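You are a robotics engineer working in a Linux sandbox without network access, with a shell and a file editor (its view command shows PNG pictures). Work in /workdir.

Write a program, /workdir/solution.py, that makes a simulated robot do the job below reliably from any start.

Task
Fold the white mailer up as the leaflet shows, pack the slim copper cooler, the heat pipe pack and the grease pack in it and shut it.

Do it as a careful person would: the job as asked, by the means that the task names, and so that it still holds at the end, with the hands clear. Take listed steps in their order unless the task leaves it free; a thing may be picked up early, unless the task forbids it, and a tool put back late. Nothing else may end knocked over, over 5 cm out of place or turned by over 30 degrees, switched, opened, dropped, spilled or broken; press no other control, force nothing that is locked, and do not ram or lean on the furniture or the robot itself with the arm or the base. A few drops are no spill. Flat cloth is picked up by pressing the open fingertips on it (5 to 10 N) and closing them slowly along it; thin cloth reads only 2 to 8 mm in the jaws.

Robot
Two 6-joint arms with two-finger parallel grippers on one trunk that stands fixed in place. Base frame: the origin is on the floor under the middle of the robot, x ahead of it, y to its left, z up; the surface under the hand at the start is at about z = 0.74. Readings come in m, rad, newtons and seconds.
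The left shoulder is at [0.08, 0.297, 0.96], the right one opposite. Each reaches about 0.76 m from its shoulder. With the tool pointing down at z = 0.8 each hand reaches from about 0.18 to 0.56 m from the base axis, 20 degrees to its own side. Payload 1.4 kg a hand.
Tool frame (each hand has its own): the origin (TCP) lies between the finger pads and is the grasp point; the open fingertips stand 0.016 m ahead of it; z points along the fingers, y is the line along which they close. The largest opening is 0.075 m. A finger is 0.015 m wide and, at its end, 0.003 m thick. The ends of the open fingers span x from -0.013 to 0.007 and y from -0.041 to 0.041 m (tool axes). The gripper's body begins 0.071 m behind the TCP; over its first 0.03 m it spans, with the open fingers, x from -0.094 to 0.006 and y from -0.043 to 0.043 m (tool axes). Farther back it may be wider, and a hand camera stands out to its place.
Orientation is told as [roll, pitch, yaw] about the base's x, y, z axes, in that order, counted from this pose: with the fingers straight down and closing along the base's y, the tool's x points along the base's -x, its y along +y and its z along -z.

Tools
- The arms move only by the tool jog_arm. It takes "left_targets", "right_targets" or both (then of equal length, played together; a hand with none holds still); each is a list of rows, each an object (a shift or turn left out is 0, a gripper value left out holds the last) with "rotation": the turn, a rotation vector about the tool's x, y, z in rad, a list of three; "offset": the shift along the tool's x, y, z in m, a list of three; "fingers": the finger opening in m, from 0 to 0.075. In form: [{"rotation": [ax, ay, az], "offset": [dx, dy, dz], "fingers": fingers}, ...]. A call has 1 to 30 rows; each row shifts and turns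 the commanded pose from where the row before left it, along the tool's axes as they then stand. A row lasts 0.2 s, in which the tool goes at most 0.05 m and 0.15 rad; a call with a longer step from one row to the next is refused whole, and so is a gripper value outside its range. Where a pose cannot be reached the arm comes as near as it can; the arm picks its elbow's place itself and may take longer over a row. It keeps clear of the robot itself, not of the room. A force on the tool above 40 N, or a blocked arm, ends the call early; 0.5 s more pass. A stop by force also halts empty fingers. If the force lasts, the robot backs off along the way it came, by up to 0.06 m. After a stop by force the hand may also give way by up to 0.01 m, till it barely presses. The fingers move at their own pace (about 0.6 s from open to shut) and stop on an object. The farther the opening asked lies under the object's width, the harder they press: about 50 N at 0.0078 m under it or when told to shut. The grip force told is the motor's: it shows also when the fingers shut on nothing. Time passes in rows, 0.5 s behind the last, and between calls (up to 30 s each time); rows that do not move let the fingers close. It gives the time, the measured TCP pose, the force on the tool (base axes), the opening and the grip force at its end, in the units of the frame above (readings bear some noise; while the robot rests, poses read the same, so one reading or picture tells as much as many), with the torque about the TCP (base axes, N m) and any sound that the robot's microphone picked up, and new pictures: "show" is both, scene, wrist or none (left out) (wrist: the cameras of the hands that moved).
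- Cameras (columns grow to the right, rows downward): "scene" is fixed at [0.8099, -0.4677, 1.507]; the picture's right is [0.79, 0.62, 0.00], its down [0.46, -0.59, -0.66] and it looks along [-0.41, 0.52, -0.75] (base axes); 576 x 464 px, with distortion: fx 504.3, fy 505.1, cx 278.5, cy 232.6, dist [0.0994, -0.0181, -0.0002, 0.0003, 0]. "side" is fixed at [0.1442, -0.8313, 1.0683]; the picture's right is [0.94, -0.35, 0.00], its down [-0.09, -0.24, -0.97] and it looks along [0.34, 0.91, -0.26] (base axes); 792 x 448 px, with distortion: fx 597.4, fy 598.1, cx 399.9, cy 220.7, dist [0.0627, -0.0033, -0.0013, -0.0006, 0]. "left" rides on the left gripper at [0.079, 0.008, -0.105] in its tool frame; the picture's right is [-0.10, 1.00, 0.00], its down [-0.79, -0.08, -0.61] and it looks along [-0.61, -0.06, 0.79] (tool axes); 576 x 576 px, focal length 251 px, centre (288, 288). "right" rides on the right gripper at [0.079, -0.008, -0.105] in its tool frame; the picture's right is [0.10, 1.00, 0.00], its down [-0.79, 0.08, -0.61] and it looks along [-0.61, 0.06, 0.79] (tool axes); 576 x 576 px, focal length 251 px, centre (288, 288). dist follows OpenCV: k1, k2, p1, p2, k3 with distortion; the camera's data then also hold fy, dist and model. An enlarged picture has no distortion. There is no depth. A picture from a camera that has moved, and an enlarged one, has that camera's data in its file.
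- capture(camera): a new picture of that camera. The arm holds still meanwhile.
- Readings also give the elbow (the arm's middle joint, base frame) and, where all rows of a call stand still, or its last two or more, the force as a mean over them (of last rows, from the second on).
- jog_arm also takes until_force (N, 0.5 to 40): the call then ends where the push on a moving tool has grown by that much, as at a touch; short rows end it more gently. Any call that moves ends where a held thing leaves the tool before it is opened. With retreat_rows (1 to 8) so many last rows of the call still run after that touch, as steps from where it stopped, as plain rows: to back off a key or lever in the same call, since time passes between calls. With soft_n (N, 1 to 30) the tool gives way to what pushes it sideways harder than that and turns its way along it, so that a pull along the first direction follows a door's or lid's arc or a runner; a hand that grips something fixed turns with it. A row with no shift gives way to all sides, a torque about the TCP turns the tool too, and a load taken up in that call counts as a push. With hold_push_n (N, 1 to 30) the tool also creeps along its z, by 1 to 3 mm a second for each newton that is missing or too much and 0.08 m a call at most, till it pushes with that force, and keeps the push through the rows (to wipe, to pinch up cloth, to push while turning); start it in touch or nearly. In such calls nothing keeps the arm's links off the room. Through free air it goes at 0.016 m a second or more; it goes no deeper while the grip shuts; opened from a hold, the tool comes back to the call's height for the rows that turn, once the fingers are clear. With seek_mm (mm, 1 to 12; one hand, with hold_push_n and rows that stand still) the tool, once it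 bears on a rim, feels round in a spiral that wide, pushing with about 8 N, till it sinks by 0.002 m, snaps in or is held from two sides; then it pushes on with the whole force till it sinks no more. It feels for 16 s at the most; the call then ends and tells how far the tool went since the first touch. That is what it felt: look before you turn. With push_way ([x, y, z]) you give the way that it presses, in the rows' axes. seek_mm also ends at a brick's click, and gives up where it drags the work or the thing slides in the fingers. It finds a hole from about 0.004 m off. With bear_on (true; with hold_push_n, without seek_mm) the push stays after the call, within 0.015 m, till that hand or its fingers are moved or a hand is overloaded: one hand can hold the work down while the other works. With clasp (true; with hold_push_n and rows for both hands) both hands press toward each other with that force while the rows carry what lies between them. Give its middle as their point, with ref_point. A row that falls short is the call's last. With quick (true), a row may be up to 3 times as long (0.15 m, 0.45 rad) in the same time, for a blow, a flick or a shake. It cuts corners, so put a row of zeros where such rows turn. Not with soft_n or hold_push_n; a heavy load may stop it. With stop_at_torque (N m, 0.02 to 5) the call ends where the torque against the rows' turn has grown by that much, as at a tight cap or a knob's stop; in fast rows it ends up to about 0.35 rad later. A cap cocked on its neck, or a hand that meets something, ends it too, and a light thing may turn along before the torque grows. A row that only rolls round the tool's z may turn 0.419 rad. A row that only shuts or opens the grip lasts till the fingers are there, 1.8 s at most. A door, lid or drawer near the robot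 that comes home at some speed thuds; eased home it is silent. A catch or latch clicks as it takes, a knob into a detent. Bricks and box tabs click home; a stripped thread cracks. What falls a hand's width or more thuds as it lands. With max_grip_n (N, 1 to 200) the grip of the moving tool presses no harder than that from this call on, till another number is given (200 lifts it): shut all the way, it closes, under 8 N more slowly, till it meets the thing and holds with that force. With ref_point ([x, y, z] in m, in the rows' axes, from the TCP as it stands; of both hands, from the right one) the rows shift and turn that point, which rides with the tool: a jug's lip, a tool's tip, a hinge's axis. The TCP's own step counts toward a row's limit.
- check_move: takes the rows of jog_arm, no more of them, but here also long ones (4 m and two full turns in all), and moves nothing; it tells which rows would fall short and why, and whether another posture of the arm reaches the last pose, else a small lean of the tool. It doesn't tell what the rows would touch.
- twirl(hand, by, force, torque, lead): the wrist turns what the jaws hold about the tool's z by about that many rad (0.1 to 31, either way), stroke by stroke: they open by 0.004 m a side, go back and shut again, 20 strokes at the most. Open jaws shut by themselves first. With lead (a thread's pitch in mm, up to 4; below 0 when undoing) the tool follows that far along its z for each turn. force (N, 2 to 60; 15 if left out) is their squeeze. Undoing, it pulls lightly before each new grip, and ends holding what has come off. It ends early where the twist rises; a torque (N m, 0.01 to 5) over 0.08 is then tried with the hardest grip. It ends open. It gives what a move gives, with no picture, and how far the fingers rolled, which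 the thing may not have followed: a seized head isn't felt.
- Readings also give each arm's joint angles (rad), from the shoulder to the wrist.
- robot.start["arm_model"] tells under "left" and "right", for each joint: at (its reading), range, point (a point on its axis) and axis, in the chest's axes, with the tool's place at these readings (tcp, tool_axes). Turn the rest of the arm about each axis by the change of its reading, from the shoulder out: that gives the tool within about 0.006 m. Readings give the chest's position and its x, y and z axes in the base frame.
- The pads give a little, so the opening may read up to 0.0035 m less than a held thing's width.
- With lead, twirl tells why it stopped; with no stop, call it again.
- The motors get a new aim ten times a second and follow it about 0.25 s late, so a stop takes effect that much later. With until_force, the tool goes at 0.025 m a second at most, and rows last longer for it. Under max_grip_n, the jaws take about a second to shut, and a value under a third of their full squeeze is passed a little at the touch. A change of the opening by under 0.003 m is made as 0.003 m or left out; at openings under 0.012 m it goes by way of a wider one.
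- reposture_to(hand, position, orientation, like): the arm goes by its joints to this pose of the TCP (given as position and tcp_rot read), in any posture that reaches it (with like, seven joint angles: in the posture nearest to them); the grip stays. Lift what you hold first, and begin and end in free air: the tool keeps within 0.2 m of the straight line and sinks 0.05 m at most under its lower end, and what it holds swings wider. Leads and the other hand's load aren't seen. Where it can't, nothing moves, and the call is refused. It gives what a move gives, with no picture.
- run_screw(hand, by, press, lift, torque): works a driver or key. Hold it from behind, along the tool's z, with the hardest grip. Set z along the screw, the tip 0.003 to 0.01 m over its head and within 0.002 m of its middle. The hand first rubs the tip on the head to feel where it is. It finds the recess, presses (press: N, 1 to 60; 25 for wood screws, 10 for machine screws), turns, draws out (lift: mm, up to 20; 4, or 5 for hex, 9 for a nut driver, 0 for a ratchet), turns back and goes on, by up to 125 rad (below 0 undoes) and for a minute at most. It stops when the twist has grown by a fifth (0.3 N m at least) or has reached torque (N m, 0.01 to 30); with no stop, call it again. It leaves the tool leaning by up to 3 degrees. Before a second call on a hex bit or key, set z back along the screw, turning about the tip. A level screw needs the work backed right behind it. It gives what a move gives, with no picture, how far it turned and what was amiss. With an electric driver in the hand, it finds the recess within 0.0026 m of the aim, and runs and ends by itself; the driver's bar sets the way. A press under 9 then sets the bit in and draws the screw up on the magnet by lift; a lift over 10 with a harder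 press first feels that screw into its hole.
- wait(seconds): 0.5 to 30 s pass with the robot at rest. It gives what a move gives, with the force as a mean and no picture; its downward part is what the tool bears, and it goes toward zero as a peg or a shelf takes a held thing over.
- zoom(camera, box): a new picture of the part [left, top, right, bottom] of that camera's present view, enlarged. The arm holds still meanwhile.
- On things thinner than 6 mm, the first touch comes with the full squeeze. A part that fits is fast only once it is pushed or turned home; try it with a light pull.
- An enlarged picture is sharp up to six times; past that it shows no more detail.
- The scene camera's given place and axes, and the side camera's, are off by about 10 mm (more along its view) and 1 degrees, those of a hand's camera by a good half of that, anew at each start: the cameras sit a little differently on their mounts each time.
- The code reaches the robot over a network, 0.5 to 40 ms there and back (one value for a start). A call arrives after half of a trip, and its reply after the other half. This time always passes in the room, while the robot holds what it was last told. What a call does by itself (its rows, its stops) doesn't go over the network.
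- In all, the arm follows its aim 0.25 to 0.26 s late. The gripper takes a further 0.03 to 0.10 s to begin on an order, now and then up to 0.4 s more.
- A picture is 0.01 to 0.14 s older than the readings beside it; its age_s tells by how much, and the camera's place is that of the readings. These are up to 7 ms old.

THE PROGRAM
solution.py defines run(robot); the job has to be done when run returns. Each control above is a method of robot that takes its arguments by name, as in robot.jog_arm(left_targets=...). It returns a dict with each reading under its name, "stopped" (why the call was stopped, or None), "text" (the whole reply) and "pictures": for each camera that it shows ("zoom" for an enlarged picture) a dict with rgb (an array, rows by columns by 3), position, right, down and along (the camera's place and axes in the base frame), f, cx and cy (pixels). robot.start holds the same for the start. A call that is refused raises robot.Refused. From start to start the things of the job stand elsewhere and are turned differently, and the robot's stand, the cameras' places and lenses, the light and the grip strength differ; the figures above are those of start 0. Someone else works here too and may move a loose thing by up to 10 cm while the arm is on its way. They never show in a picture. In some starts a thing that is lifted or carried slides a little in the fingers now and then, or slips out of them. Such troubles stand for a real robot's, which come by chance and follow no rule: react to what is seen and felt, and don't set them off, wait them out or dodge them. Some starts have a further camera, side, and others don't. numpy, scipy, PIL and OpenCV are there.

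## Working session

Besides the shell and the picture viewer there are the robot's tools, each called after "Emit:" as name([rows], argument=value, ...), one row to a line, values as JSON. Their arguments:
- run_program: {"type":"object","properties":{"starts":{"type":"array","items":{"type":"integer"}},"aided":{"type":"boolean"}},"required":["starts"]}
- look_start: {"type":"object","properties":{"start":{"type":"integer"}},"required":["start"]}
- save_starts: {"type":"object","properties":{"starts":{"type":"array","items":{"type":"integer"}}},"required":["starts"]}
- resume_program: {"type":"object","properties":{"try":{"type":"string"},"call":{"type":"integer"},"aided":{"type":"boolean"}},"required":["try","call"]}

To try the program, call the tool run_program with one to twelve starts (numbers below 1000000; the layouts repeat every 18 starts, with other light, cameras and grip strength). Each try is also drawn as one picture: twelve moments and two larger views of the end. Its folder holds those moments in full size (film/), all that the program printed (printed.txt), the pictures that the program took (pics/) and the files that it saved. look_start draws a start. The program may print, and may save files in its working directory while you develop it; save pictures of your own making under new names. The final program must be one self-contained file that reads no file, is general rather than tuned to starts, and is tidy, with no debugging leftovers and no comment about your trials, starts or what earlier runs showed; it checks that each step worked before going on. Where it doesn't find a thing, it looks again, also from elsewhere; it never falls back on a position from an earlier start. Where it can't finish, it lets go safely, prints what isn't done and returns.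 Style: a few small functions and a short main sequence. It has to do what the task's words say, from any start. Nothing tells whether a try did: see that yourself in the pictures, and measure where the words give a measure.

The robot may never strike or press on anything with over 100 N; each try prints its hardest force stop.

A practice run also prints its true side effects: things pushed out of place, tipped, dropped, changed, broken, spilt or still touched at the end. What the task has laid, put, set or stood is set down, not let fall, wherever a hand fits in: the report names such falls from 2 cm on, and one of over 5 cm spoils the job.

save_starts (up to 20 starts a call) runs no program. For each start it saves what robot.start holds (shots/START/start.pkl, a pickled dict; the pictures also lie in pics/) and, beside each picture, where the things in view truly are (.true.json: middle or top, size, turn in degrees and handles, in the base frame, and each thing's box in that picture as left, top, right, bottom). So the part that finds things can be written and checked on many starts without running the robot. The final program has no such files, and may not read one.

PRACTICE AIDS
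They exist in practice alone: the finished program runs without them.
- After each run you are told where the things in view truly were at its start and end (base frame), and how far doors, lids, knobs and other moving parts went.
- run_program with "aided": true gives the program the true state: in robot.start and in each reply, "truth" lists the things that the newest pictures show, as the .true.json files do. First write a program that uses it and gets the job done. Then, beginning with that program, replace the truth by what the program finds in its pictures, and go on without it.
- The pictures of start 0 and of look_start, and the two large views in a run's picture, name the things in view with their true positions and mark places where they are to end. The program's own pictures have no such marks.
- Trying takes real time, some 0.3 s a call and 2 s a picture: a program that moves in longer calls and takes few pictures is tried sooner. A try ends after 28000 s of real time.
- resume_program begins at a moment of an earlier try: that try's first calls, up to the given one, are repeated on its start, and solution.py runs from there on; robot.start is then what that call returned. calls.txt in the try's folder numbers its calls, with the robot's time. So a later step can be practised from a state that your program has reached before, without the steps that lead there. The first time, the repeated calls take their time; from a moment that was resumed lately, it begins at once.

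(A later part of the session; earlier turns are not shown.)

```bash
cd /workdir/dev; sed -n 830,1240p final.py
```

```text
        poses = {hand: gripping(self.here(hand), min(75, arm.width + 20) * (arm.width > 1))
                 for hand, arm in self.arms.items()}
        self.move({hand: [pose] * 3 for hand, pose in poses.items()}, max_grip_n=200)
        for hand, pose in poses.items():
            if pose.point[2] < 200:
                self.move({hand: [drawn_back(shifted(pose, 8 * UP), 70)]}, 15)
            self.swing({hand: [look_pose(hand, *WIDE_LOOKS[3])]})
        self.in_mailer_frame()

    def can_take(self, hand, *poses):
        """Whether the arm reaches the poses, clear of the beam, the mailer and what else stands on the table."""
        card = self.mailer.folded(EDGE_POINT, EDGE_PANEL)
        for tcp, axes in map(self.target, poses):
            hull = HULL @ axes.T + tcp
            room = np.min([length(np.maximum(hull[:, 1:] - BEAM, 0)), self.table.room(hull) + hull[:, 2] / 3,
                           length(hull[:, None] - card).min(1)], 0)
            if (room <= HULL_RADII).any() or self.arms[hand].posture(tcp, axes)[1] >= .5:
                return False
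        return True


def survey(job):
    """Finds the flat blank, the items and the table, and from the blank's outline how the arms truly stand."""
    for _ in range(3):
        views = job.tour(WIDE_LOOKS + NEAR_LOOKS)
        wide = views[:2 * len(WIDE_LOOKS)]
        tips = [(arm, fingertip_misses([view for view in views if view.arm is arm])) for arm in job.arms.values()]
        job.mailer.place[:] = search(job.mailer, wide, None, ALL_ROUND)
        fit(job.mailer, wide, (40, 30, 20, 10), tips=tips)
        if np.median(fit(job.mailer, views, (30, 20, 12, 7, 4, 3), tips=tips)) > 70:
            job.items = {item: find_item(item, wide)[1] for item in ITEMS}
            job.table = Table(wide, job.mailer, job.items)
            return
    raise Trouble('the mailer was not found')


def inspect(job, *doubtful, hands=HANDS):
    """Looks where the mailer is and how it is folded; folds that may be far from the expected come with a range."""
    mailer = job.mailer
    for looks in (BOX_LOOKS if mailer['outer', -1] > 60 else BLANK_LOOKS, WIDE_LOOKS):
        views = job.tour(looks, hands)
        turns = range(-48, 49, 6) if mailer['back'] > 30 else ALL_ROUND
        locate(mailer, views, job.table, turns)
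        if sum(scan(mailer, views, job.table, ranges) for ranges in doubtful):
            locate(mailer, views, job.table, turns)
        found = fit(mailer, views, (14, 9, 6, 4, 3), folds=True).mean()
        if found > (50 if hands == HANDS else 35) and job.table.is_bare(mailer.place):
            return views
    raise Trouble('the mailer was lost from sight')


# ------------------------------------------------------------------------------------------------- sliding the blank

BLANK_MIDDLE = 45 * Y
PRESS_POINTS = np.array([[side * x, y, 2.] for side in HANDS for x, y in (
    (205, 0), (130, 0), (115, -88), (115, 88), (50, -92), (50, 0), (55, 130), (105, 182), (50, 200), (35, 265))])


def about(middle, angle):
    """The blank's place when its middle is at this point."""
    return np.r_[(middle - posed(BLANK_MIDDLE, [0, 0, angle]))[:2], angle]


def between(start, end, share):
    middle = posed(BLANK_MIDDLE, start) * (1 - share) + posed(BLANK_MIDDLE, end) * share
    return about(middle, start[2] + share * wrapped(end[2] - start[2]))


def travel(start, end):
    return length(posed(EDGE_POINT, start) - posed(EDGE_POINT, end)).max()


def sweep(places):
    return np.vstack([posed(EDGE_POINT, between(start, end, share)) for start, end in pairwise(places)
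                      for share in np.linspace(0, 1, 2 + int(travel(start, end) / 12))[1:]])


def route(table, start, goal):
    """The places that the blank passes: it is turned at a spot where that keeps it off the leaflet."""
    if abs(wrapped(start[2])) < .15:
        return [start, goal]
    for back in range(0, 70, 5):
        spot = posed(BLANK_MIDDLE, goal) - back * Y
        turning = [about(spot, start[2]), about(spot, 0)]
        if table.room(sweep(turning)).min() > 30 or spot[1] < table.edge + 90:
            break
    direct = [start, turning[1]]
    return (direct if table.room(sweep(direct)).min() > 30 else [start] + turning) + [goal]


def pressing(job, hand, point):
    """Shut fingertips on the point, leaning the more the farther it is from the shoulder."""
    inward = (job.arms[hand].pivots[0] - point) * [1, 1, 0]
    lean, inward = np.interp(length(inward), [380, 580], [5, 38]), unit(inward)
    return Pose(point, tool_axes(UP * cos(lean) + inward * sin(lean), turn(hand * 1.05 * UP) @ inward))


def stroke(job, tracks, press):
    """Presses each hand on the first point of its track and draws what lies under it along the track."""
    paths = {hand: [pressing(job, hand, point) for point in track] for hand, track in tracks.items()}
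    job.swing({hand: [raised(path[0], 70)] for hand, path in paths.items()})
    job.move({hand: [shifted(path[0], 7 * UP)] for hand, path in paths.items()}, settle=1)
    with suppress(Trouble):
        job.move({hand: [path[0], pushing(path[0], -press * UP)] for hand, path in paths.items()}, 8)
        job.move({hand: [pushing(b, press * (unit(b.point - a.point + 1e-6) / 2 - UP)) for a, b in pairwise(path)]
                  for hand, path in paths.items()}, 8)
    ends = {hand: raised(job.here(hand), path[-1].point[2]) for hand, path in paths.items()}
    job.move({hand: [pushing(end, -press * UP), end, raised(end, 60)] for hand, end in ends.items()}, 15)


def press_tracks(job, places):
    """The tracks of the widest pair of flat points on the blank that the hands can follow through these places."""
    def suits(hand, track):
        points = track[0], track[-1], track[0] + 70 * UP, track[-1] + 60 * UP
        return (track[:, 1].min() > max(job.table.edge + 20, 250) and (hand * track[:, 0]).min() > -70
                and job.can_take(hand, *[pressing(job, hand, point) for point in points]))

    def merit(pair):
        return length(pair[0][0] - pair[1][0]) - .3 * sum(abs(track[:, 1].mean() - 380) for track in pair)

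    flat = PRESS_POINTS[job.mailer.folded(PRESS_POINTS, panel_at(PRESS_POINTS))[:, 2] < 6]
    tracks = np.stack([posed(flat, place) for place in places], 1)
    pairs = [(right, left) for right, left in product(*[[t for t in tracks if suits(hand, t)] for hand in HANDS])
             if (right - left)[:, 0].min() > 120 and length(right[0] - left[0]) > 225]
    return dict(zip(HANDS, max(pairs, key=merit))) if pairs else None


def stroke_toward(job, aim, lost):
    """Draws the blank toward the aim, allowing for so much lost motion; returns the motion that was lost this time."""
    start = job.mailer.place.copy()
    for reach in (150, 90, 50):
        share = min(reach, travel(start, aim) + lost) / travel(start, aim)
        tracks = press_tracks(job, [between(start, aim, part) for part in np.linspace(0, share, 6)])
        if tracks:
            stroke(job, tracks, 8)
            job.mailer.place[:] = between(start, aim, min(share, 1))
            locate(job.mailer, job.tour(WIDE_LOOKS[:1]), job.table, ALL_ROUND)
            return np.clip(share * travel(start, aim) - travel(start, job.mailer.place), 3, 18)
    raise Trouble('the mailer is out of reach')


def is_in_place(job, slack):
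    off = job.mailer.place - job.work_place
    return (abs(np.r_[off[:2], np.degrees(wrapped(off[2]))]) < slack).all()


def slide_into_place(job):
    """Slides the blank, stroke by stroke, to the working place."""
    job.in_table_frame()
    slack, lost = np.array([12, 4, 2.]), 6
    for _ in range(24):
        if is_in_place(job, slack):
            return
        slack += np.array([2, 1, .5]) * (travel(job.mailer.place, job.work_place) < 25)
        clear_way(job)
        *by_way_of, goal = route(job.table, job.mailer.place, job.work_place)[1:]
        aim = next((place for place in by_way_of if travel(job.mailer.place, place) > 25), goal)
        lost = stroke_toward(job, aim, lost)
    raise Trouble('the mailer would not slide into place')


def arrange(job):
    survey(job)
    job.work_place = job.table.working_place()
    slide_into_place(job)
    survey(job)
    job.in_mailer_frame()


# --------------------------------------------------------------------------------------------------------- the items

def holding(place, lean, grip=0, floor=0):
    """The jaws across an item that lies at the place, with the wrist leaning along it."""
    way = turn(place[2] * UP) @ X
    return Pose(np.r_[place[:2], floor + 3 + lean / 12], tool_axes(UP * cos(lean) + way * sin(lean), way), grip)


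def resting(hand):
    return Pose(np.array([hand * 270, 340, 150.]), astride(hand * X, -Y, 10))


def holds(job, hand, item):
    return abs(job.arms[hand].width - item.size[1] + 1) < 4


def seek(job, item):
    job.items[item] = find_item(item, job.tour(WIDE_LOOKS))[1]


def choose_grasp(job, item):
    """The hand, its lean and its pose for taking the item, if there are any."""
    place = job.items[item]
    for lean, hand, flip in product((20, 12, 27), sorted(HANDS, key=lambda hand: -hand * place[0]), (0, np.pi)):
        pose = holding(place + flip * UP, lean, min(75, item.size[1] + 24))
        if hand * place[0] > -60 and job.can_take(hand, pose, shifted(pose, 8 * Y), raised(pose, 110)):
            return hand, lean, pose


def draw_nearer(job, item):
    """Slides an item that no hand can take toward a spot where one can."""
    top = np.r_[job.items[item][:2], ITEM_HEIGHT - 1]
    hand = 1 if top[0] > 0 else -1
    way = np.array([hand * 340, 430, top[2]]) - top
    job.swing({-hand: [resting(-hand)]})
    stroke(job, {hand: [top + unit(way) * min(90, length(way)) * share for share in (0, .1, .5, 1)]}, 5)


def lies_still(job, hand, item, pose):
    """Brings the hand right over the item and tells whether that is still there."""
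    expected, at = job.items[item], job.here(hand).point
    if length((at - pose.point)[:2]) > 25 or at[2] > 60:
        job.rise()
        job.swing({hand: [raised(pose, 110)], -hand: [resting(-hand)]})
    job.move({hand: [raised(pose, 30)]}, settle=1)
    score, job.items[item] = find_item(item, job.look([hand]), expected[:2], (110, 110))
    if score < .25:
        seek(job, item)
    along, across, twist = (job.items[item] - expected) @ turn(expected[2] * UP)
    return score >= .25 and abs(along) < 15 and abs(across) < 5 and abs(wrapped(2 * twist)) < .2


def lift(job, hand, item, pose):
    """Grips the item and lifts it; tells whether it came along."""
    pose = pose._replace(point=np.r_[job.items[item][:2], pose.point[2]])
    job.move({hand: [pose]}, 10, settle=1)
    job.move({hand: [gripping(pose, 0)] * 6}, max_grip_n=12)
    if holds(job, hand, item):
        job.move({hand: [gripping(raised(pose, 80), 0)]})
    if holds(job, hand, item):
        return True
    job.move({hand: [gripping(job.here(hand), 75)] * 3 + [gripping(raised(pose, 80), 75)]}, max_grip_n=200)
    seek(job, item)
    return False


def pick(job, item):
    """Takes the item up from the table; gives the hand and its lean."""
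    job.in_table_frame()
    for _ in range(10):
        grasp = choose_grasp(job, item)
        if not grasp:
            draw_nearer(job, item)
            seek(job, item)
            continue
        hand, lean, pose = grasp
        if lies_still(job, hand, item, pose) and lift(job, hand, item, pose):
            job.load = hand, item, gripping(pose, 0)
            return hand, lean
    raise Trouble(f'the {item.name} could not be picked up')


def set_down(job, hand, item, pose, height):
    """Lowers the item from the height onto the pose and lets go; tells whether it was still held."""
    job.track([{hand: [raised(pose, z)]} for z in (height - 10, pose.point[2] + 25, pose.point[2] + 8)], 12)
    held, free, job.load = holds(job, hand, item), gripping(pose, item.size[1] + 10), None
    if held:
        job.move({hand: [shifted(pose, -4 * UP)]}, 12)
    job.move({hand: [free] * 3 * held + [raised(free, height)]}, 25, max_grip_n=200)
    return held


def spare_place(job, item, hand, lean, swept):
    """A place for the item that the hand reaches, away from the swept points and from everything else."""
    def cost(place):
        outline = item_outline(item, place)
        room = min(gap(outline, taken), job.table.room(outline).min() + 15, outline[:, 1].min() - job.table.edge + 25)
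        return length((place - [hand * 400, 430, -np.pi / 2]) * [1, 1, 100]) - 20 * min(room, 55)

    taken = np.vstack([swept] + [item_outline(other, place) for other, place in job.items.items() if other != item])
    places = product(hand * np.arange(360, 530, 40), range(280, 590, 50), np.radians([-120, -90, -60]))
    for place in sorted(map(np.array, places), key=cost):
        if job.can_take(hand, holding(place, lean), raised(holding(place, lean), 110)):
            return place
    raise Trouble(f'there is no room to set the {item.name} aside')


def clear_way(job):
    """Sets aside the items that the blank would run into, or that lie where the hands will work."""
    swept = sweep(route(job.table, job.mailer.place, job.work_place))[::3]
    start, end = posed(EDGE_POINT, job.mailer.place), posed(EDGE_POINT, job.work_place)
    for item, _ in product(ITEMS, range(3)):
        outline = item_outline(item, job.items[item])
        if gap(outline, swept) < min(25, gap(outline, start) - 3) or gap(outline, end) < 40:
            hand, lean = pick(job, item)
            job.items[item] = spare_place(job, item, hand, lean, swept)
            pose = holding(job.items[item], lean)
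            job.swing({hand: [raised(pose, 70)]})
            if not set_down(job, hand, item, pose, 70):
                seek(job, item)


def is_packed(job, item, floor):
    """Whether enough of the item's colour is seen in the box."""
    inside = posed(grid((0, 0), (76, 46), 2, floor + ITEM_HEIGHT), job.mailer.place)
    return 4 * from_above(inspect(job)[:2], lambda view: tinted(item, view), inside).sum() > 400


def pack(job, item):
    """Lays the item in the box, on those that came before it."""
    floor = CARD + ITEM_HEIGHT * ITEMS.index(item)
    for _ in range(4):
        hand, lean = pick(job, item)
        job.in_mailer_frame()
        inside = holding(np.array([0, item.size[1] / 3 - 20, np.pi * (hand < 0)]), lean, floor=floor)
        beside = inside._replace(point=np.array([hand * 220, -22, 125]))
        over = beside._replace(point=np.array([0, -18, 110]))
        job.swing({hand: [beside]})
        job.move({hand: [over]}, 30)
        set_down(job, hand, item, inside, 110)
        job.move({hand: [over] * 2 + [beside]}, 30)
        if is_packed(job, item, floor):
            return
        seek(job, item)
    raise Trouble(f'the {item.name} did not get into the box')


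# ----------------------------------------------------------------------------------------- the front wall and the ears

PRISED = 6
PRISE_PRESS = 18
PRISE_GRIP = 10
UPRIGHT = 75
ANY_FOLD = range(0, 111, 10)


def work_at(job, name, enough, action, *doubtful):
    """Repeats the action until the panel is seen to be folded far enough."""
    for _ in range(8):
        try:
            action()
        except Trouble:
            job.withdraw()
        inspect(job, *doubtful or [{name: ANY_FOLD}])
        if job.mailer['back'] < 10 and not is_in_place(job, [30, 14, 8]):
            slide_into_place(job)
            job.in_mailer_frame()
            inspect(job)
        if job.mailer[name] >= enough:
            return
    raise Trouble('the card would not stay folded')


def aside(hand):
    return Pose(np.array([hand * 270, -20, 130.]), astride(hand * X, -Y, 10))


def on_base(hand, x, y, lean, tilt, press=12):
    return Pose(np.array([hand * x, y, 2.]), astride(hand * X, -Y, lean, tilt), force=-press * UP)


def prise(job, hand, name, hinge, out, camera, width, tilt=0, roll=28, dwell=.5):
    """Bends a flat panel up a little, so that a fingertip gets under it.

    One fingertip presses at the crease, the other catches the free edge, and the hand rolls over the first one.
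    """
    def over(lean, grip=width + 7.5):
        return Pose(hinge + width / 2 * out + UP, astride(out, camera, lean, tilt), grip, force=-PRISE_PRESS * UP)

    arm, crease, lean = job.arms[hand], job.heading() @ np.cross(UP, out), 5
    job.swing({hand: [raised(over(8), 60)], -hand: [aside(-hand)]})
    job.move({hand: [raised(over(8), 13)]}, settle=2)
    job.move({hand: [raised(over(8), 4), over(8), over(6.5), over(lean)]}, 8)
    moment = arm.moment
    if posed(hinge + (width + 4) * out, job.mailer.place)[1] > job.table.edge:
        for lean in np.arange(3.2, -2.5, -.6):
            job.move({hand: [over(lean)]}, 6)
            if (arm.moment - moment) @ crease > 10 * width:
                break
    shut = over(lean - .5, width - 28)
    job.move({hand: [shut]}, max_grip_n=PRISE_GRIP)
    pin = pushing(job.here(hand, -outer_finger(shut.axes, out, arm.width)), shut.force)
    rolled = [pin._replace(axes=astride(out, camera, -angle, tilt)) for angle in range(0, roll + 1, 2)]
    job.move({hand: rolled}, 6)
    job.wait(dwell)
    held, wide = arm.width > shut.grip + 3, over(0).grip
    loose = raised(rolled[-1], job.here(hand, pin.finger).point[2] + 1 if held else 7)
    job.move({hand: [loose, loose, gripping(loose, wide), gripping(shifted(loose, 3 * UP), wide)]}, 24)
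    job.move({hand: [raised(loose, z)._replace(grip=wide, axes=astride(out, camera, lean, tilt))
                     for z, lean in ((40, -20), (105, 0))]}, 30, max_grip_n=200)
    job.mailer[name] = 12 * held


def overfold(job, hand, behind, stops, hold, away, height=60):
    """Pushes a panel so far past its right angle that it springs back to it, while the other hand holds the base.

    behind(angle) is the fingertip's pose behind the panel; from there it goes to the pose `away`, and up.
    Tells whether the fingertip got to the last stop.
    """
    start, end = behind(stops[0]), behind(stops[-1])
    job.swing({hand: [raised(start, height)], -hand: [raised(hold, height)]})
    job.move({hand: [shifted(start, 8 * UP)], -hand: [raised(hold, 8)]}, settle=1)
    job.move({hand: [start], -hand: [raised(hold, 0), hold]}, 8)
    hold = hold._replace(point=job.here(-hand).point)
    extra = job.track([{hand: [behind(angle) for angle in leg], -hand: [hold]} for leg in legs(stops, 12)])[hand]
    job.wait(4)
    arrived = length(job.here(hand, end.finger).point - end.point) < 5
    back = [behind(angle) for angle in np.linspace(stops[-1] - 10, stops[-1] * .62, 5)] + [away]
    job.move({hand: [pushing(pose, .7 * max(0, 1 - i / 4) * (pose.force + extra)) for i, pose in enumerate(back)]}, 14)
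    job.move({hand: [raised(away, 110)], -hand: [raised(hold, 2), raised(hold, height)]})
    return arrived


def fold_back_ear(job, side):
    name, hinge, out = ('back ear', side), np.array([side * 90, 76, 0]), side * X

    def behind(angle):
        reach = 68.7 if angle < 5 else 45.7 if angle < 15 else 40.7 * cos(angle)
        point = hinge + reach * out + (3.5 if angle < 15 else 1.5 + 40.7 * sin(angle)) * UP
        force = (UP * cos(angle) - out * sin(angle)) * np.interp(angle, [10, 30], [0, 1.5])
        return Pose(point, astride(out, -Y, 40, 10), force=force)
```

```bash
cd /workdir/dev; sed -n 1240,1641p final.py
```

```text
    def action():
        if job.mailer[name] < PRISED:
            prise(job, side, name, hinge, out, -Y, 52.7, tilt=15)
        else:
            overfold(job, side, behind, [0, 10, 90, 152, 154], on_base(-side, 25, 35, 15, 15), behind(62))
            job.mailer[name] = 90

    work_at(job, name, UPRIGHT, action)


def loosen_side(job, side):
    name = 'inner', side
    work_at(job, name, PRISED, lambda: prise(job, side, name, side * 168.2 * X, side * X, -Y, 66.3))


def behind_front(job, angle):
    """The right hand's outer fingertip behind the front wall; it leans no farther than the cross beam allows."""
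    room = np.interp(job.mailer.place[1], [340, 360], [0, 1])
    lean = np.interp(angle, [13, 45], [4 + 11 * room, 22 + 6 * room])
    axes = astride(-Y, X, lean, np.interp(angle, [13, 100], [18, 28]))
    if angle < 5:
        reach, z = 69.5, 4.5
    elif angle < 66:
        reach = 67.5 * cos(angle) - 15 * sin(lean) - np.interp(angle, [13, 35], [4, 7])
        z = max(4.5, 1.5 + 67.5 * sin(angle) - 15 * cos(lean))
    else:
        reach, z = 52 * cos(angle + 3), 1.5 + 52 * sin(angle + 3)
    force = (Y * sin(angle) + UP * cos(angle)) * np.interp(angle, [15, 40], [0, 3.5])
    return Pose(np.array([55, -56.5 - reach, z]), axes, 75, outer_finger(axes, -Y, 75), force)


def fold_front_wall(job):
    def action():
        if job.mailer['front'] < PRISED:
            prise(job, 1, 'front', np.array([70, -56.5, 0]), -Y, X, 67.5, roll=30, dwell=4)
        else:
            stops = [0, 15, 24, 36, 50, 68, 90, 110, 128, 140, 150, 154]
            overfold(job, 1, partial(behind_front, job), stops, on_base(-1, 22, 22, 22, 3, 16), behind_front(job, 62))
            job.mailer['front'], job.mailer['front ear', 1], job.mailer['front ear', -1] = 88, -35, -35

    work_at(job, 'front', UPRIGHT, action)


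def right_front_wall(job):
    """Pushes the front wall upright if it leans outward: its ears would stand too high for the sides to roll over."""
    def behind(angle):
        return pushing(behind_front(job, angle), Y * np.interp(angle, [70, 90], [0, 1.5]))

    def action():
        overfold(job, 1, behind, [50, 70, 86, 90], on_base(-1, 35, 0, 12, 3), behind(50), 110)
        job.mailer['front'] = 88

    if job.mailer['front'] < 84:
        work_at(job, 'front', 82, action)


def fold_front_ear(job, side):
    def behind(angle):
        angles = [-60, -45, -10, 30, 60, 90, 120, 150]
        x = np.interp(angle, angles, [146, 122, 127, 125, 109, 90, 70, 52])
        y = np.interp(angle, angles, [-104, -101, -72, -44, -28, -22, -20, -28])
        z = np.interp(angle, angles, [15, 15, 20, 26, 26, 25, 22, 17])
        lean, tilt = np.interp(angle, [-45, 30], [44, 52]), np.interp(angle, [-45, 0, 150], [-18, -8, 4])
        force = (Y * cos(angle) - side * X * sin(angle)) * np.interp(angle, [-30, 0], [0, 1.2])
        return Pose(np.array([side * x, y, z]), astride(side * X, -Y, lean, tilt), force=force)

    def action():
        stops, away = [-60, -45, 60, 120, 148, 150], shifted(behind(90), side * 28 * X)
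        job.mailer[name] = 88 if overfold(job, side, behind, stops, on_base(-side, 35, 0, 12, 3), away, 110) else 40

    name = 'front ear', side
    work_at(job, name, 60, action, {name: range(-40, 41, 20)})


# ----------------------------------------------------------------------------------------- the back wall and the sides

def pinch(job, hand, pose):
    """Shuts the jaws on card."""
    job.move({hand: [gripping(pose, 0)] * 3})
    if not 1 < job.arms[hand].width < 5:
        raise Trouble('the jaws missed the card')


def on_back_ear(side, angle, slant, grip=0, press=0):
    """The jaws on a back ear, with the back wall at the angle; slant is the tool's angle to the wall's normal."""
    along, off = np.interp(slant, [-20, 50], [36, 32]), np.interp(slant, [-20, 50], [30, 28])
    y, z = along * cos(angle) - off * sin(angle), along * sin(angle) + off * cos(angle)
    return Pose(np.array([side * 90, 56.5 + y, 1.5 + z]), astride(side * X, -Y, 0, angle - slant), grip, 0, -press * UP)


def let_go(job, hand):
    """Opens the jaws where they are and draws them back."""
    pose = gripping(job.here(hand), 26)
    job.move({hand: [gripping(pose, 0), pose, pose, pose, drawn_back(pose, 85)]}, max_grip_n=200)


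def raise_back_wall(job):
    """Lifts the back wall by its ears, hand over hand, and draws the box to a handy place; the left hand holds on."""
    holder, angle = None, max(0, job.mailer['back'])
    job.swing({hand: [raised(drawn_back(on_back_ear(hand, *stand, 26), 45), 130)]
               for hand, stand in ((-1, (0, -9)), (1, (28, 20)))})
    for hand, end, slant in ((-1, 28, -9), (1, 60, 20), (-1, 90, 48)):
        if angle > end - 5 and end < 90:
            continue
        start = on_back_ear(hand, angle, slant, 26)
        job.move({hand: [drawn_back(start, 45)]}, settle=1)
        job.move({hand: [start]}, 12, settle=1)
        pinch(job, hand, start)
        if holder and end == 90:
            job.mailer.place[:] = 0, max(job.table.edge + 66, 372), 0
            job.track([{1: [on_back_ear(1, angle, 20, 0, 2)], -1: [on_back_ear(-1, angle, 48, 0, 2)]}] * 2, 6, loose=UP)
            holder = on_back_ear(1, angle, 20, 26)
        if holder:
            job.move({-hand: [holder] * 3 + [drawn_back(holder, 50)], hand: [on_back_ear(hand, angle, slant, 0, 4)]})
        job.move({hand: [on_back_ear(hand, now, slant, 0, 4) for now in np.linspace(angle, end, 5)]}, 10)
        holder = on_back_ear(hand, end, slant, 26)
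        angle = job.mailer['back'] = end
    job.move({-1: [on_back_ear(-1, 90, 48, 0, 8)]})


def rolling(side, x, z, lean, grip, push_out=0, push_up=0):
    """The inner fingertip's pose while a side wall is rolled over the ears."""
    axes = astride(side * X, -Y, lean, np.interp(z, [5, 60], [12, 24]) if x > 150 else 24)
    force = np.array([side * push_out, 0, push_up])
    return Pose(np.array([side * x, -8, z]), axes, grip, -outer_finger(axes, side * X, grip), force)


def swinging_up(side, angle):
    """The fingertip under the inner wall, with the outer wall at the angle."""
    reach = np.interp(angle, [0, 20, 60, 100], [135, 131, 126, 121])
    lean, grip = np.interp(angle, [0, 40], [50, 44]), round(np.interp(angle, [55, 95], [0, 70]))
    return rolling(side, 93.3 + reach * cos(angle), 3.5 + reach * sin(angle), lean, grip,
                   -.9 * sin(angle), .9 * cos(angle))


def gathering(side, angle, grip=75):
    """The outer fingertip behind an outer wall that has sprung back to the angle."""
    reach, lean = np.interp(angle, [32, 90], [55, 44]), np.interp(angle, [32, 90], [52, 40])
    pose = rolling(side, 95 + reach * cos(angle), 1.5 + reach * sin(angle), lean, grip, -1.5 * sin(angle))
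    return pose._replace(finger=-pose.finger)


def bending_over(side, angle):
    """The fingertip behind the inner wall, which is bent by the angle over the top of the ears."""
    reach, lean = np.interp(angle, [40, 90], [52, 29]), np.interp(angle, [20, 90, 130], [44, 40, 28])
    x, z = 93.3 - reach * sin(angle) - 1.5 * cos(angle), 69.5 + reach * cos(angle) + 1.5 * sin(angle)
    grip = round(np.interp(angle, [40, 80], [70, 35]) if angle < 80 else max(28, (94.8 - x) / cos(lean)))
    return rolling(side, x, z, lean, grip, -115 / reach * cos(min(angle, 90)), -115 / reach * sin(angle))


def bending_down(side, angle):
    """The fingertip on the inner wall, which hangs by the angle into the box; the other finger is behind the outer."""
    reach, lean = np.interp(angle, [48, 66], [23, 62]), np.interp(angle, [48, 60, 70], [28, 14, 2])
    x, z = 86.4 - reach * cos(angle) - 1.5 * sin(angle), 68.7 - reach * sin(angle) + 1.5 * cos(angle)
    return rolling(side, x, z, lean, round((94.8 - x) / cos(lean)), 0, -110 / reach * cos(angle))


def on_side(side, z, grip=0, press=0):
    return rolling(side, 89.9, z, 0, grip, 0, -press)._replace(finger=0)


def seat(job, side):
    """Squeezes a rolled side wall together and presses it down, so that its tabs click into the base."""
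    job.move({side: [on_side(side, 10)] * 3}, 6)
    job.move({side: [on_side(side, 10)] * 3}, 6, max_grip_n=6)
    with suppress(Trouble):
        job.move({side: [on_side(side, 6, 0, 12)] * 2}, 6)
    free = on_side(side, 10, 26)
    job.move({side: [on_side(side, 10), free, free, drawn_back(free, 85)]}, max_grip_n=200)
    top = Pose(np.array([side * 87, -20, 72]), astride(side * X, -Y, 0, 20))
    job.move({side: [raised(top, 85)] * 3}, settle=1)
    with suppress(Trouble):
        job.move({side: [top, pushing(top, -17 * UP)]}, 6)
    job.move({side: [top, raised(top, 90)]})


def swing_up(job, side):
    """Raises a flat side wall and bends its upper part over the two ears."""
    start = rolling(side, 250, 3.5, 50, 0)
    job.swing({side: [raised(start, 70)]})
    job.move({side: [raised(start, 10)]}, settle=1)
    job.move({side: [start, swinging_up(side, 0)]}, 8)
    job.move({side: [swinging_up(side, angle) for angle in np.linspace(0, 98, 16)[1:]]}, 14)
    job.mailer['outer', side], job.mailer['top', side], job.mailer['inner', side] = 50, 30, 70
    job.move({side: [bending_over(side, angle) for angle in range(18, 91, 9)]}, 10)


def gather_up(job, side):
    """Brings a side wall that was rolled, but has sprung open again, back over the ears."""
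    job.swing({side: [drawn_back(gathering(side, 32), 70)]}, settle=1)
    job.move({side: [gathering(side, angle) for angle in np.linspace(32, 90, 7)]}, 12)
    job.move({side: [gathering(side, 90, grip) for grip in range(70, 39, -6)]})


def roll(job, side):
    """Rolls a side wall over the two ears, until its inner part hangs in the box."""
    (swing_up if job.mailer['outer', side] < 25 else gather_up)(job, side)
    job.move({side: [bending_over(side, angle) for angle in range(100, 131, 10)]}, 10)
    job.move({side: [bending_down(side, angle) for angle in np.linspace(48, 70, 9)[1:]]}, 10)


def steady_for(job, side):
    """Has the other hand hold the box, and its back wall up, while a side wall is rolled."""
    if side == 1:
        raise_back_wall(job)
    else:
        job.swing({1: [drawn_back(on_side(1, 25, 28), 70)]}, settle=1)
        job.move({1: [on_side(1, 25, 28)]}, 12)
        job.move({1: [on_side(1, 25)] * 3 + [on_side(1, 25, 0, 7)]})
    inspect(job, hands=[side])


def fold_side(job, side):
    def action():
        steady_for(job, side)
        job.clicks = 0
        for attempt in range(3):
            roll(job, side)
            seat(job, side)
            if job.clicks >= 2 - attempt // 2:
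                job.mailer.lock(*[(name, side) for name in ('outer', 'top', 'inner', 'front ear', 'back ear')])
                break
        let_go(job, -side)

    work_at(job, ('inner', side), 85, action, {'back': range(0, 91, 10)}, {('outer', side): range(0, 91, 15)})


# ----------------------------------------------------------------------------------------------------------- the lid

LID_HINGE = np.array([0, 59, 69.5])
LID_LENGTH = 109.5
FLAP_AT_REST = 56
ANY_LID = range(-60, 93, 8)
# The way in which the lid comes down: its fold, the flap's fold, the finger's gap from the flap and its push.
TUCK = [(-20, 72, 3, 1), (5, 88, 0, 2), (24, 100, 0, 2.5), (36, 108, 0, 3.5), (46, 112, 0, 3.5), (58, 112, 0, 3),
        (70, 108, 0, 2)]


def along(fold):
    """The direction of a panel that is folded so far forward from the upright."""
    return UP * cos(fold) - Y * sin(fold)


def on_rim(side, x=80, lean=55, tilt=15):
    return Pose(np.array([side * x, -12, 72.]), astride(side * X, -Y, lean, tilt), force=-16 * UP)


def hold_rim(job, hand, rim, others=()):
    """Presses the box down by a side wall, while the other hand goes through its poses."""
    over = raised(rim, 90)
    job.swing({hand: [drawn_back(over, 70), over], **({-hand: others} if others else {})}, settle=1)
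    job.move({hand: [raised(rim, 72), rim]}, 8)


def leave_rim(job, hand, rim):
    job.move({hand: [raised(rim, 74), drawn_back(raised(rim, 84), 10), drawn_back(raised(rim, 90), 70)]}, 25)


def on_wing(side, fold, grip=0, lid=4):
    out = side * X * cos(fold) + along(lid + 90) * sin(fold)
    point = LID_HINGE + side * 82 * X + 68 * along(lid) + 43 * out
    return Pose(point, tool_axes(along(lid) * cos(29) + out * sin(29), out), grip)


def fold_wing(job, side):
    def action():
        fold, rim = max(0, job.mailer[name]), on_rim(-side)
        start, free = on_wing(side, fold, 36, job.mailer['lid']), on_wing(side, 92, 30)
        hold_rim(job, -side, rim, [drawn_back(start, 110), drawn_back(start, 45)])
        job.move({side: [drawn_back(start, 45)]}, settle=1)
        job.move({side: [start]}, 12)
        pinch(job, side, start)
        job.move({side: [on_wing(side, now) for now in np.linspace(fold, 158, 16)]}, 14)
        job.wait(4)
        job.move({side: [on_wing(side, now) for now in np.linspace(158, 92, 7)]}, 20)
        job.move({side: [free, free, drawn_back(free, 50)]}, 25)
        job.mailer[name], job.mailer['lid'], job.mailer['flap'] = 90, 2, -6
        job.swing({side: [drawn_back(on_wing(side, 20, 30), 110)]})
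        leave_rim(job, -side, rim)

    name = 'wing', side
    work_at(job, name, 70, action)


def on_flap(lid, flap, grip=0):
    """The left hand's jaws on the flap."""
    way = along(lid + flap)
    point = LID_HINGE - 45 * X + LID_LENGTH * along(lid) + 38 * way
    return Pose(point, tool_axes(way * cos(38) - X * sin(38), -X - way), grip)


def fold_flap(job):
    """Creases the flap, which leaves the lid leaning back, out of the way of the packing."""
    def bend(stops, step):
        job.move({-1: [on_flap(*folds) for leg in legs(stops, 12) for folds in leg]}, step)

    def action():
        lid, flap = job.mailer['lid'], job.mailer['flap']
        start, free = on_flap(lid, flap, 44), on_flap(-44, 59, 44)
        hold_rim(job, 1, on_rim(1))
        job.swing({-1: [shifted(start, [-110, -35, 25]), drawn_back(start, 45)]}, settle=1)
        job.move({-1: [start]}, 12)
        pinch(job, -1, start)
        bend([(lid, flap), (lid, flap + 25), (-80, 105)], 14)
        job.wait(4)
        bend([(-80, 105), (-44, 59)], 20)
        job.move({-1: [free, free, drawn_back(free, 45), shifted(free, [-120, -60, 40])]}, 25)
        job.mailer['lid'], job.mailer['flap'] = -40, FLAP_AT_REST
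        leave_rim(job, 1, on_rim(1))

    work_at(job, 'flap', 45, action, {'lid': ANY_LID, 'flap': range(0, 61, 12)})
    job.mailer.lock('flap', fold=FLAP_AT_REST)


def hooking(lid, flap, gap=0, push=0, slack=0):
    """One fingertip of the right hand on the flap's outside; once the lid is on its way down, the other on the lid."""
    axes, edge = astride(-Y, X, 26, 25), LID_HINGE - 20 * X + LID_LENGTH * along(lid)
    point = edge + 35 * along(lid + flap) - (1.5 + gap) * along(lid + flap + 90)
    outside = along(max(lid, 26) - 90)
    span = (edge + 1.5 * outside - point) @ outside / (along(-64) @ outside)
    grip = min(75, round(np.interp(lid, [-42, 0, 26], [10, span + 12, span]) + slack))
    on_flap_force = push * along(lid + 180 + np.interp(flap, [58, 90], [-32, 0]))
    on_lid_force = (gap == 0) * np.interp(lid, [25, 38, 52], [0, 1.5, 3.5]) * along(lid + 90)
    return Pose(point, axes, grip, outer_finger(axes, -Y, grip), on_flap_force + on_lid_force)


def on_lid(lid, grip=70, lean=8, press=0, gap=0):
    axes, point = astride(-Y, X, lean, 25), LID_HINGE - 20 * X + 80 * along(lid) - (3 + gap) * along(lid + 90)
    return Pose(point, axes, grip, -outer_finger(axes, -Y, grip), press * along(lid + 90))


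def tuck_in(job):
    """Brings the lid down with the flap bent in behind the front wall."""
    lid, flap, rim = job.mailer['lid'], job.mailer['flap'], on_rim(-1, 88.5, 40, 8)
    start = hooking(lid, flap, 24, 0, 20 * (lid > 0))
    hold_rim(job, -1, rim, [shifted(drawn_back(start, 45), [120, -30, 20]), drawn_back(start, 45)])
    job.move({1: [start]}, 12, settle=1)
    stops = [(lid, flap, 10, 0)] + [stop for stop in TUCK if stop[0] > min(lid + 4, 40)]
    poses = [hooking(*stand) for a, b in pairwise(stops) for stand in np.linspace(a, b, 4)[1:]]
    job.track([{1: [pose]} for pose in poses], gain=.8, loose=X, most_lag=18)
    poses = on_lid(73, poses[-1].grip + 12, 22, 5), on_lid(76, 70, 14, 5), on_lid(82, press=4)
    job.track([{1: [pose]} for pose in poses], gain=.8, loose=X)
    leave_rim(job, -1, rim)


def shut(job):
    def action():
        if job.mailer['lid'] < 70:
            tuck_in(job)
        else:
            job.swing({1: [on_lid(90, gap=60)], -1: [aside(-1)]})
        job.move({1: [on_lid(92, press=9)]}, 6)
        job.wait(8)
        job.move({1: [on_lid(90, gap=height) for height in (0, 30, 150)]}, 15)
        job.mailer['lid'], job.mailer['flap'] = 90, 90

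    work_at(job, 'lid', 80, action, {'lid': ANY_LID, 'flap': range(48, 111, 12)})


# ----------------------------------------------------------------------------------------------------------- the job

STEPS = [('bring the blank within reach', arrange),
         ('fold the right back ear', fold_back_ear, 1),
         ('fold the left back ear', fold_back_ear, -1),
         ('loosen the right side', loosen_side, 1),
         ('loosen the left side', loosen_side, -1),
         ('fold the front wall', fold_front_wall),
         ('fold the right front ear', fold_front_ear, 1),
         ('fold the left front ear', fold_front_ear, -1),
         ('set the front wall upright', right_front_wall),
         ('fold the back wall and the right side', fold_side, 1),
         ('fold the left side', fold_side, -1),
         ('fold the right wing', fold_wing, 1),
         ('fold the left wing', fold_wing, -1),
         ('fold the flap', fold_flap),
         *[(f'pack the {item.name}', pack, item) for item in ITEMS],
         ('shut the lid', shut)]


def give_up(job):
    """Puts back an item that is still held, and takes the hands away."""
    with suppress(Trouble, job.robot.Refused):
        if job.load:
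            hand, item, pose = job.load
            job.in_table_frame()
            job.move({hand: [raised(job.here(hand), 125)]})
            job.swing({hand: [raised(pose, 110)]})
            set_down(job, hand, item, pose, 110)
    with suppress(Trouble, job.robot.Refused):
        job.withdraw()


def run(robot):
    job = Job(robot)
    for number, (_, step, *arguments) in enumerate(STEPS):
        try:
            step(job, *arguments)
        except (Trouble, robot.Refused) as trouble:
            print(f'Gave up: {trouble}. Not done: {", ".join(name for name, *_ in STEPS[number:])}.')
            give_up(job)
            return
```

```bash
cd /workdir/dev; cat fx.py; cat su.py
```

```text
"""dev harness round final.py: logs, marks, truth for printing only"""
import sys,pickle,os,glob,traceback,time
import numpy as np, cv2
import final as F
from final import *
from PIL import Image
np.set_printoptions(precision=1,suppress=True,linewidth=200)
TN={'front wall':'front','back wall':'back','lid':'lid','tuck flap':'flap'}
for w,s in(('right',1),('left',-1)):
    for a,b in(('front ear','front ear'),('back ear','back ear'),('outer wall','outer'),('wall top','top'),('inner wall','inner'),('lid wing','wing')): TN[w+' '+a]=(b,s)
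def sh(k): return k[0].upper()+(k[1] if k=='flap' else '') if isinstance(k,str) else ''.join(w[0] for w in k[0].split())+'+-'[k[1]<0]
def true_place(T,name='white mailer'):
    m=[t for t in T if t['name']==name]
    return np.array([-m[0]['centre'][1]*1e3,m[0]['centre'][0]*1e3,wrapped(np.radians(m[0]['yaw']+90))]) if m else None
def true_angles(T): return {TN[t['name'][13:]]:t['now'] for t in T if 'now' in t and t['name'][13:] in TN}
class S: k=0; shown={}; counts=None; job=None; pics=[]; truth=[]; spy=None; clock=0; save=True; verbose=False; force=0
def say(*a): print(*a); sys.stdout.flush()
class Proxy:
    def __init__(s,r,n): s.r=r; s.n=n; s.start=r.start; s.Refused=r.Refused
    def __getattr__(s,k):
        f=getattr(s.r,k)
        def g(**a):
            s.n+=1; r=f(**a)
            if k=='capture':
                arm=[x for x in S.job.arms.items() if x[1].name==a['camera']]
                if arm: S.pics.append((arm[0][0],arm[0][1].joints,r['pictures'][a['camera']])); S.truth+=r.get('truth',[])
            if 'clock' in r:
                S.clock=r['clock']; S.force=max(S.force,*[np.linalg.norm(r[n+'_ft_force']) for n in('left','right')]); S.reply=r
            if r.get('heard'): say('   SOUND',r['heard'],where())
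            if r.get('stopped'): say('   STOP',r['stopped'][:150],where(),r['left_ft_force'],r['right_ft_force'])
            return r
        return g
def where(): return '<'+' '.join(f'{f.name}:{f.lineno}' for f in traceback.extract_stack() if f.filename.endswith('final.py') and f.name not in('send','play','move','swing','track','wait'))+'>'
def dump(label):
    j=S.job; S.k+=1
    if S.save: pickle.dump(([(h,q,dict(p,rgb=cv2.imencode('.jpg',p['rgb'],[1,97,cv2.IMWRITE_JPEG_SAMPLING_FACTOR,cv2.IMWRITE_JPEG_SAMPLING_FACTOR_444])[1])) for h,q,p in S.pics],{h:a.error.copy() for h,a in j.arms.items()},j.mailer,j.table,S.truth,S.before),open(f'n{S.k:02d}_{label}.pkl','wb'))
def state():
    j=S.job; A=true_angles(S.truth); p=true_place(S.truth); m=j.mailer
    if p is None: A={n:m[n] for n in NAMES[1:]}
    out=f'at {m.place*[1,1,57.3]} '+(f'err {np.r_[(m.place-p)[:2],57.3*wrapped(m.place[2]-p[2])]} ' if p is not None else '')
    out+=' '.join(f'{sh(k)}={v:.0f}/{m[k]:.0f}' for k,v in sorted(A.items(),key=lambda kv:sh(kv[0])) if abs(v-S.shown.get(k,0))>2.5 or abs(v-m[k])>8); S.shown={**S.shown,**{k:v for k,v in A.items() if abs(v-S.shown.get(k,0))>2.5}}
    return out
def logged(name,show):
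    f=getattr(F,name)
    def g(*a,**k):
        import copy; S.pics=[]; S.truth=[]; S.before=copy.deepcopy(S.job.mailer)
        try: return f(*a,**k)
        finally: dump(name); say(f' n{S.k:02d} t={S.clock:.0f} {name}',show(*a,**k))
    setattr(F,name,g)
def patch():
    fit0,find0,init0,tour0,locate0=F.fit,F.find_item,F.Trouble.__init__,F.Job.tour,F.locate
    def fit(*a,**k): S.counts=fit0(*a,**k); return S.counts
    def find(item,views,*a,**k):
        r=find0(item,views,*a,**k); p=true_place(S.truth[::-1],item.name)
        say(f'   find {item.name[:6]} v{len(views)} s={r[0]:.2f}',r[1]*[1,1,57.3],'' if p is None else f'err {np.r_[(r[1]-p)[:2],28.65*wrapped(2*(r[1][2]-p[2]))]}')
        if len(views)==1: S.pics=S.pics[-1:]; S.before=None; dump('find'); S.pics=[]; S.truth=[]
        return r
    def init(s,*a): init0(s,*a); say('   TROUBLE',str(a)[:200],where())
    def locate(m,views,*a):
        locate0(m,views,*a)
        if len(views)==2 and 'slide_into' in where() and 'inspect' not in where(): say('   slid',state(),S.counts); S.truth=[]; S.pics=[]
    F.fit,F.find_item,F.Trouble.__init__,F.locate=fit,find,init,locate
    logged('inspect',lambda *a,**k:f'{state()} c={S.counts.mean():.0f}')
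    logged('survey',lambda j:f'{state()} c={np.median(S.counts):.0f} edge {j.table and j.table.edge}')
    fa0=F.is_packed
    def packed(job,item,floor):
        f=F.from_above
        def g(*a): r=f(*a); say('   tint area',round(4*r.sum())); return r
        F.from_above=g
        try: return fa0(job,item,floor)
        finally: F.from_above=f
    F.is_packed=packed
    move0=F.Hands.move
    def move(s,poses,*a,**k):
        move0(s,poses,*a,**k)
        if S.verbose:
            for h,p in poses.items():
                arm=s.arms[h]; p=p[-1]; say('    ','LR'[h>0],np.round(p.point),'e',s.here(h,p.finger).point-p.point,'F',(s.heading().T@FROM_BASE@S.reply[arm.name+'_ft_force']).round(),'w %.1f'%arm.width,'M',(s.heading().T@arm.moment).round(-1),'rot',np.degrees(turn_of(s.here(h).axes@p.axes.T)),where().split()[-1])
        if S.spy and any(w in where() for w in S.spy): spy()
    F.Hands.move=move
def project(c,P):
    d=P-c['position']; x,y=d@c['right']/(d@c['along']),d@c['down']/(d@c['along']); return c['cx']+c['f']*x,c['cy']+c['f']*y
def spy(pt=np.array([0,10,70]),half=150,cam=None):
    j=S.job; cam=cam or getattr(S,'cam','side'); cam=cam if cam in S.start['pictures'] else 'scene'; S.k+=1; c=S.start['pictures'][cam]; H,W=c['rgb'].shape[:2]
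    P=((posed(pt,j.mailer.place)+740*UP)/1e3)@FROM_BASE; u,v=project(c,P); k=c['f']*half/1e3/((P-c['position'])@c['along'])
    r=j.robot.zoom(camera=cam,box=[int(max(0,u-k)),int(max(0,v-k)),int(min(W,u+k)),int(min(H,v+k))]); Image.fromarray(r['pictures']['zoom']['rgb']).save(f'e{S.k:02d}.png')
    T=r.get('truth',[]); A=true_angles(T); p=true_place(T); ch={k:v for k,v in A.items() if abs(v-S.shown.get(k,0))>1.5}
    say(f'  >> e{S.k:02d}',' '.join(f'{sh(k)}={v:.0f}' for k,v in sorted(ch.items(),key=lambda kv:sh(kv[0]))),'|',p*[1,1,57.3] if p is not None else '',where().split()[-1]); S.shown={**S.shown,**ch}
def mark(n):
    j=S.job; r,items=j.robot,j.items; j.robot=None; j.items={k.name:v for k,v in items.items()}
    pickle.dump((j,r.n,S.start,S.shown),open(f'mark_{n}.pkl','wb')); j.robot,j.items=r,items
    say(f'--- MARK {n} call {r.n} t {S.clock:.0f} F {S.force:.0f} cpu {time.process_time():.0f} ({F.STEPS[n][0]})'); S.force=0
def begin(robot,at=None):
    sys.stdout=open('out.txt','w'); patch(); first=0
    if at:
        run,n=at.split(':'); j,calls,S.start,S.shown=pickle.load(open(glob.glob(f"/workdir/runs/{run}/mark_{n}.pkl" if "start" in run else f"/workdir/runs/{run}*/mark_{n}.pkl")[0],'rb'))
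        j.robot=Proxy(robot,calls); j.items={it:j.items[it.name] for it in ITEMS if it.name in j.items}; first=int(n)+1
    else: S.start=dict(robot.start); j=Job(Proxy(robot,0))
    pickle.dump(S.start,open('start.pkl','wb')); S.job=j; S.first=first; return j
def go(last=99):
    for n,(name,f,*a) in list(enumerate(F.STEPS))[S.first:last+1]:
        try: f(S.job,*a)
        except Exception as e:
            say('FAILED',name,repr(e)[:200],[f"{f.name}:{f.lineno}" for f in traceback.extract_tb(e.__traceback__)][1:]); return
        mark(n)
    say('DONE')
def load(path):
    start=pickle.load(open(os.path.dirname(path)+'/start.pkl','rb')); L,err,m,table,T,before=pickle.load(open(path,'rb')); arms={1:Arm('right',start),-1:Arm('left',start)}; views=[]
    for h,q,pic in L: arms[h].joints=q; arms[h].error[:]=err[h]; views.append(View(arms[h],dict(pic,rgb=cv2.imdecode(pic['rgb'],1))))
    return m,views,table,T,before
def draw(views,m=None,name='/workdir/pics/m.png',cols=4,w=400):
    T=[]
    for v in views:
        im=np.clip(v.rgb*.85,0,255).astype('u1').copy()
        if m:
            for p in v.pixels(m.folded(EDGE_POINT+1.5*UP,EDGE_PANEL)):
                if abs(p).max()<2000: cv2.circle(im,tuple(np.round(p).astype(int).tolist()),1,(255,0,0),-1)
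        T.append(cv2.resize(im,(w,w),interpolation=cv2.INTER_AREA))
    cols=min(cols,len(T)); T+=[T[0]*0]*(-len(T)%cols); Image.fromarray(np.vstack([np.hstack(T[i:i+cols]) for i in range(0,len(T),cols)])).save(name)
import sys,glob,re
for d in sorted(sum([glob.glob(f'/workdir/runs/{p}*') for p in sys.argv[1:]],[])):
    L=open(d+'/out.txt').read().split('\n'); out=[]; T=0; seg=[]; cs=[]; sl=0; ar=[]
    usual={1:2,2:2,5:2}
    for l in L:
        l=re.sub(r'\s+',' ',l).replace('[ ','[').replace(' ]',']').replace('; the commanded pose is now the measured one','').strip()
        if 'slid' in l: sl+=1
        if 'tint area' in l: ar.append(l.split()[-1])
        if re.search('TROUBLE|FAILED|DONE',l) or 'STOP' in l and 'left the tool' in l or 'SOUND' in l and 'click, click' not in l: out.append('  '+(l if len(l)<200 else l[:110]+'..'+l[-80:]))
        if ' inspect ' in l:
            seg.append(l); cs.append(int(l.split('c=')[-1])); last=l
            bad=[m for m in re.findall(r'(\S+)=(-?\d+)/(-?\d+)',l) if abs(int(m[1])-int(m[2]))>7 and m[0][0] not in 'it']
            if bad: out.append(f'  {l[:4]} off {bad}')
        if l.startswith('find'): seg.append(l)
        if 'MARK' in l:
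            k=int(l.split()[2]); Fo=int(l.split(' F ')[1].split()[0]); ins=[x for x in seg if 'inspect' in x]; fi=[x for x in seg if 'find' in x]
            if k and (len(ins)>(2 if k in(1,2,5,9,10) else 1) or len(fi)>2): out+=['    '+x[:130] for x in seg]
            if Fo>27: out.append(f'  mark {k} F {Fo}')
            if k==0: out.append(f'  strokes {sl} finds {len(fi)} t {l.split(" t ")[1].split()[0]} '+[re.sub(r"\s+"," ",x) for x in L if 'survey' in x][-1][18:])
            seg=[]; T=l.split(' t ')[1].split()[0]
    A={}
    for l in L:
        if 'MARK 16' in l: break
        A.update({m[0]:m[1] for m in re.findall(r'(w[+-]|L|Fl)=(-?\d+)/',l)})
    print(d.split('/')[-1],'t',T if 'T' in dir() else '','cmin',min(cs or [0]),'tint',*ar,A); print('\n'.join(out+['    '+x[:130] for x in seg])); 
    if cs: print('  last',last[:110])
```

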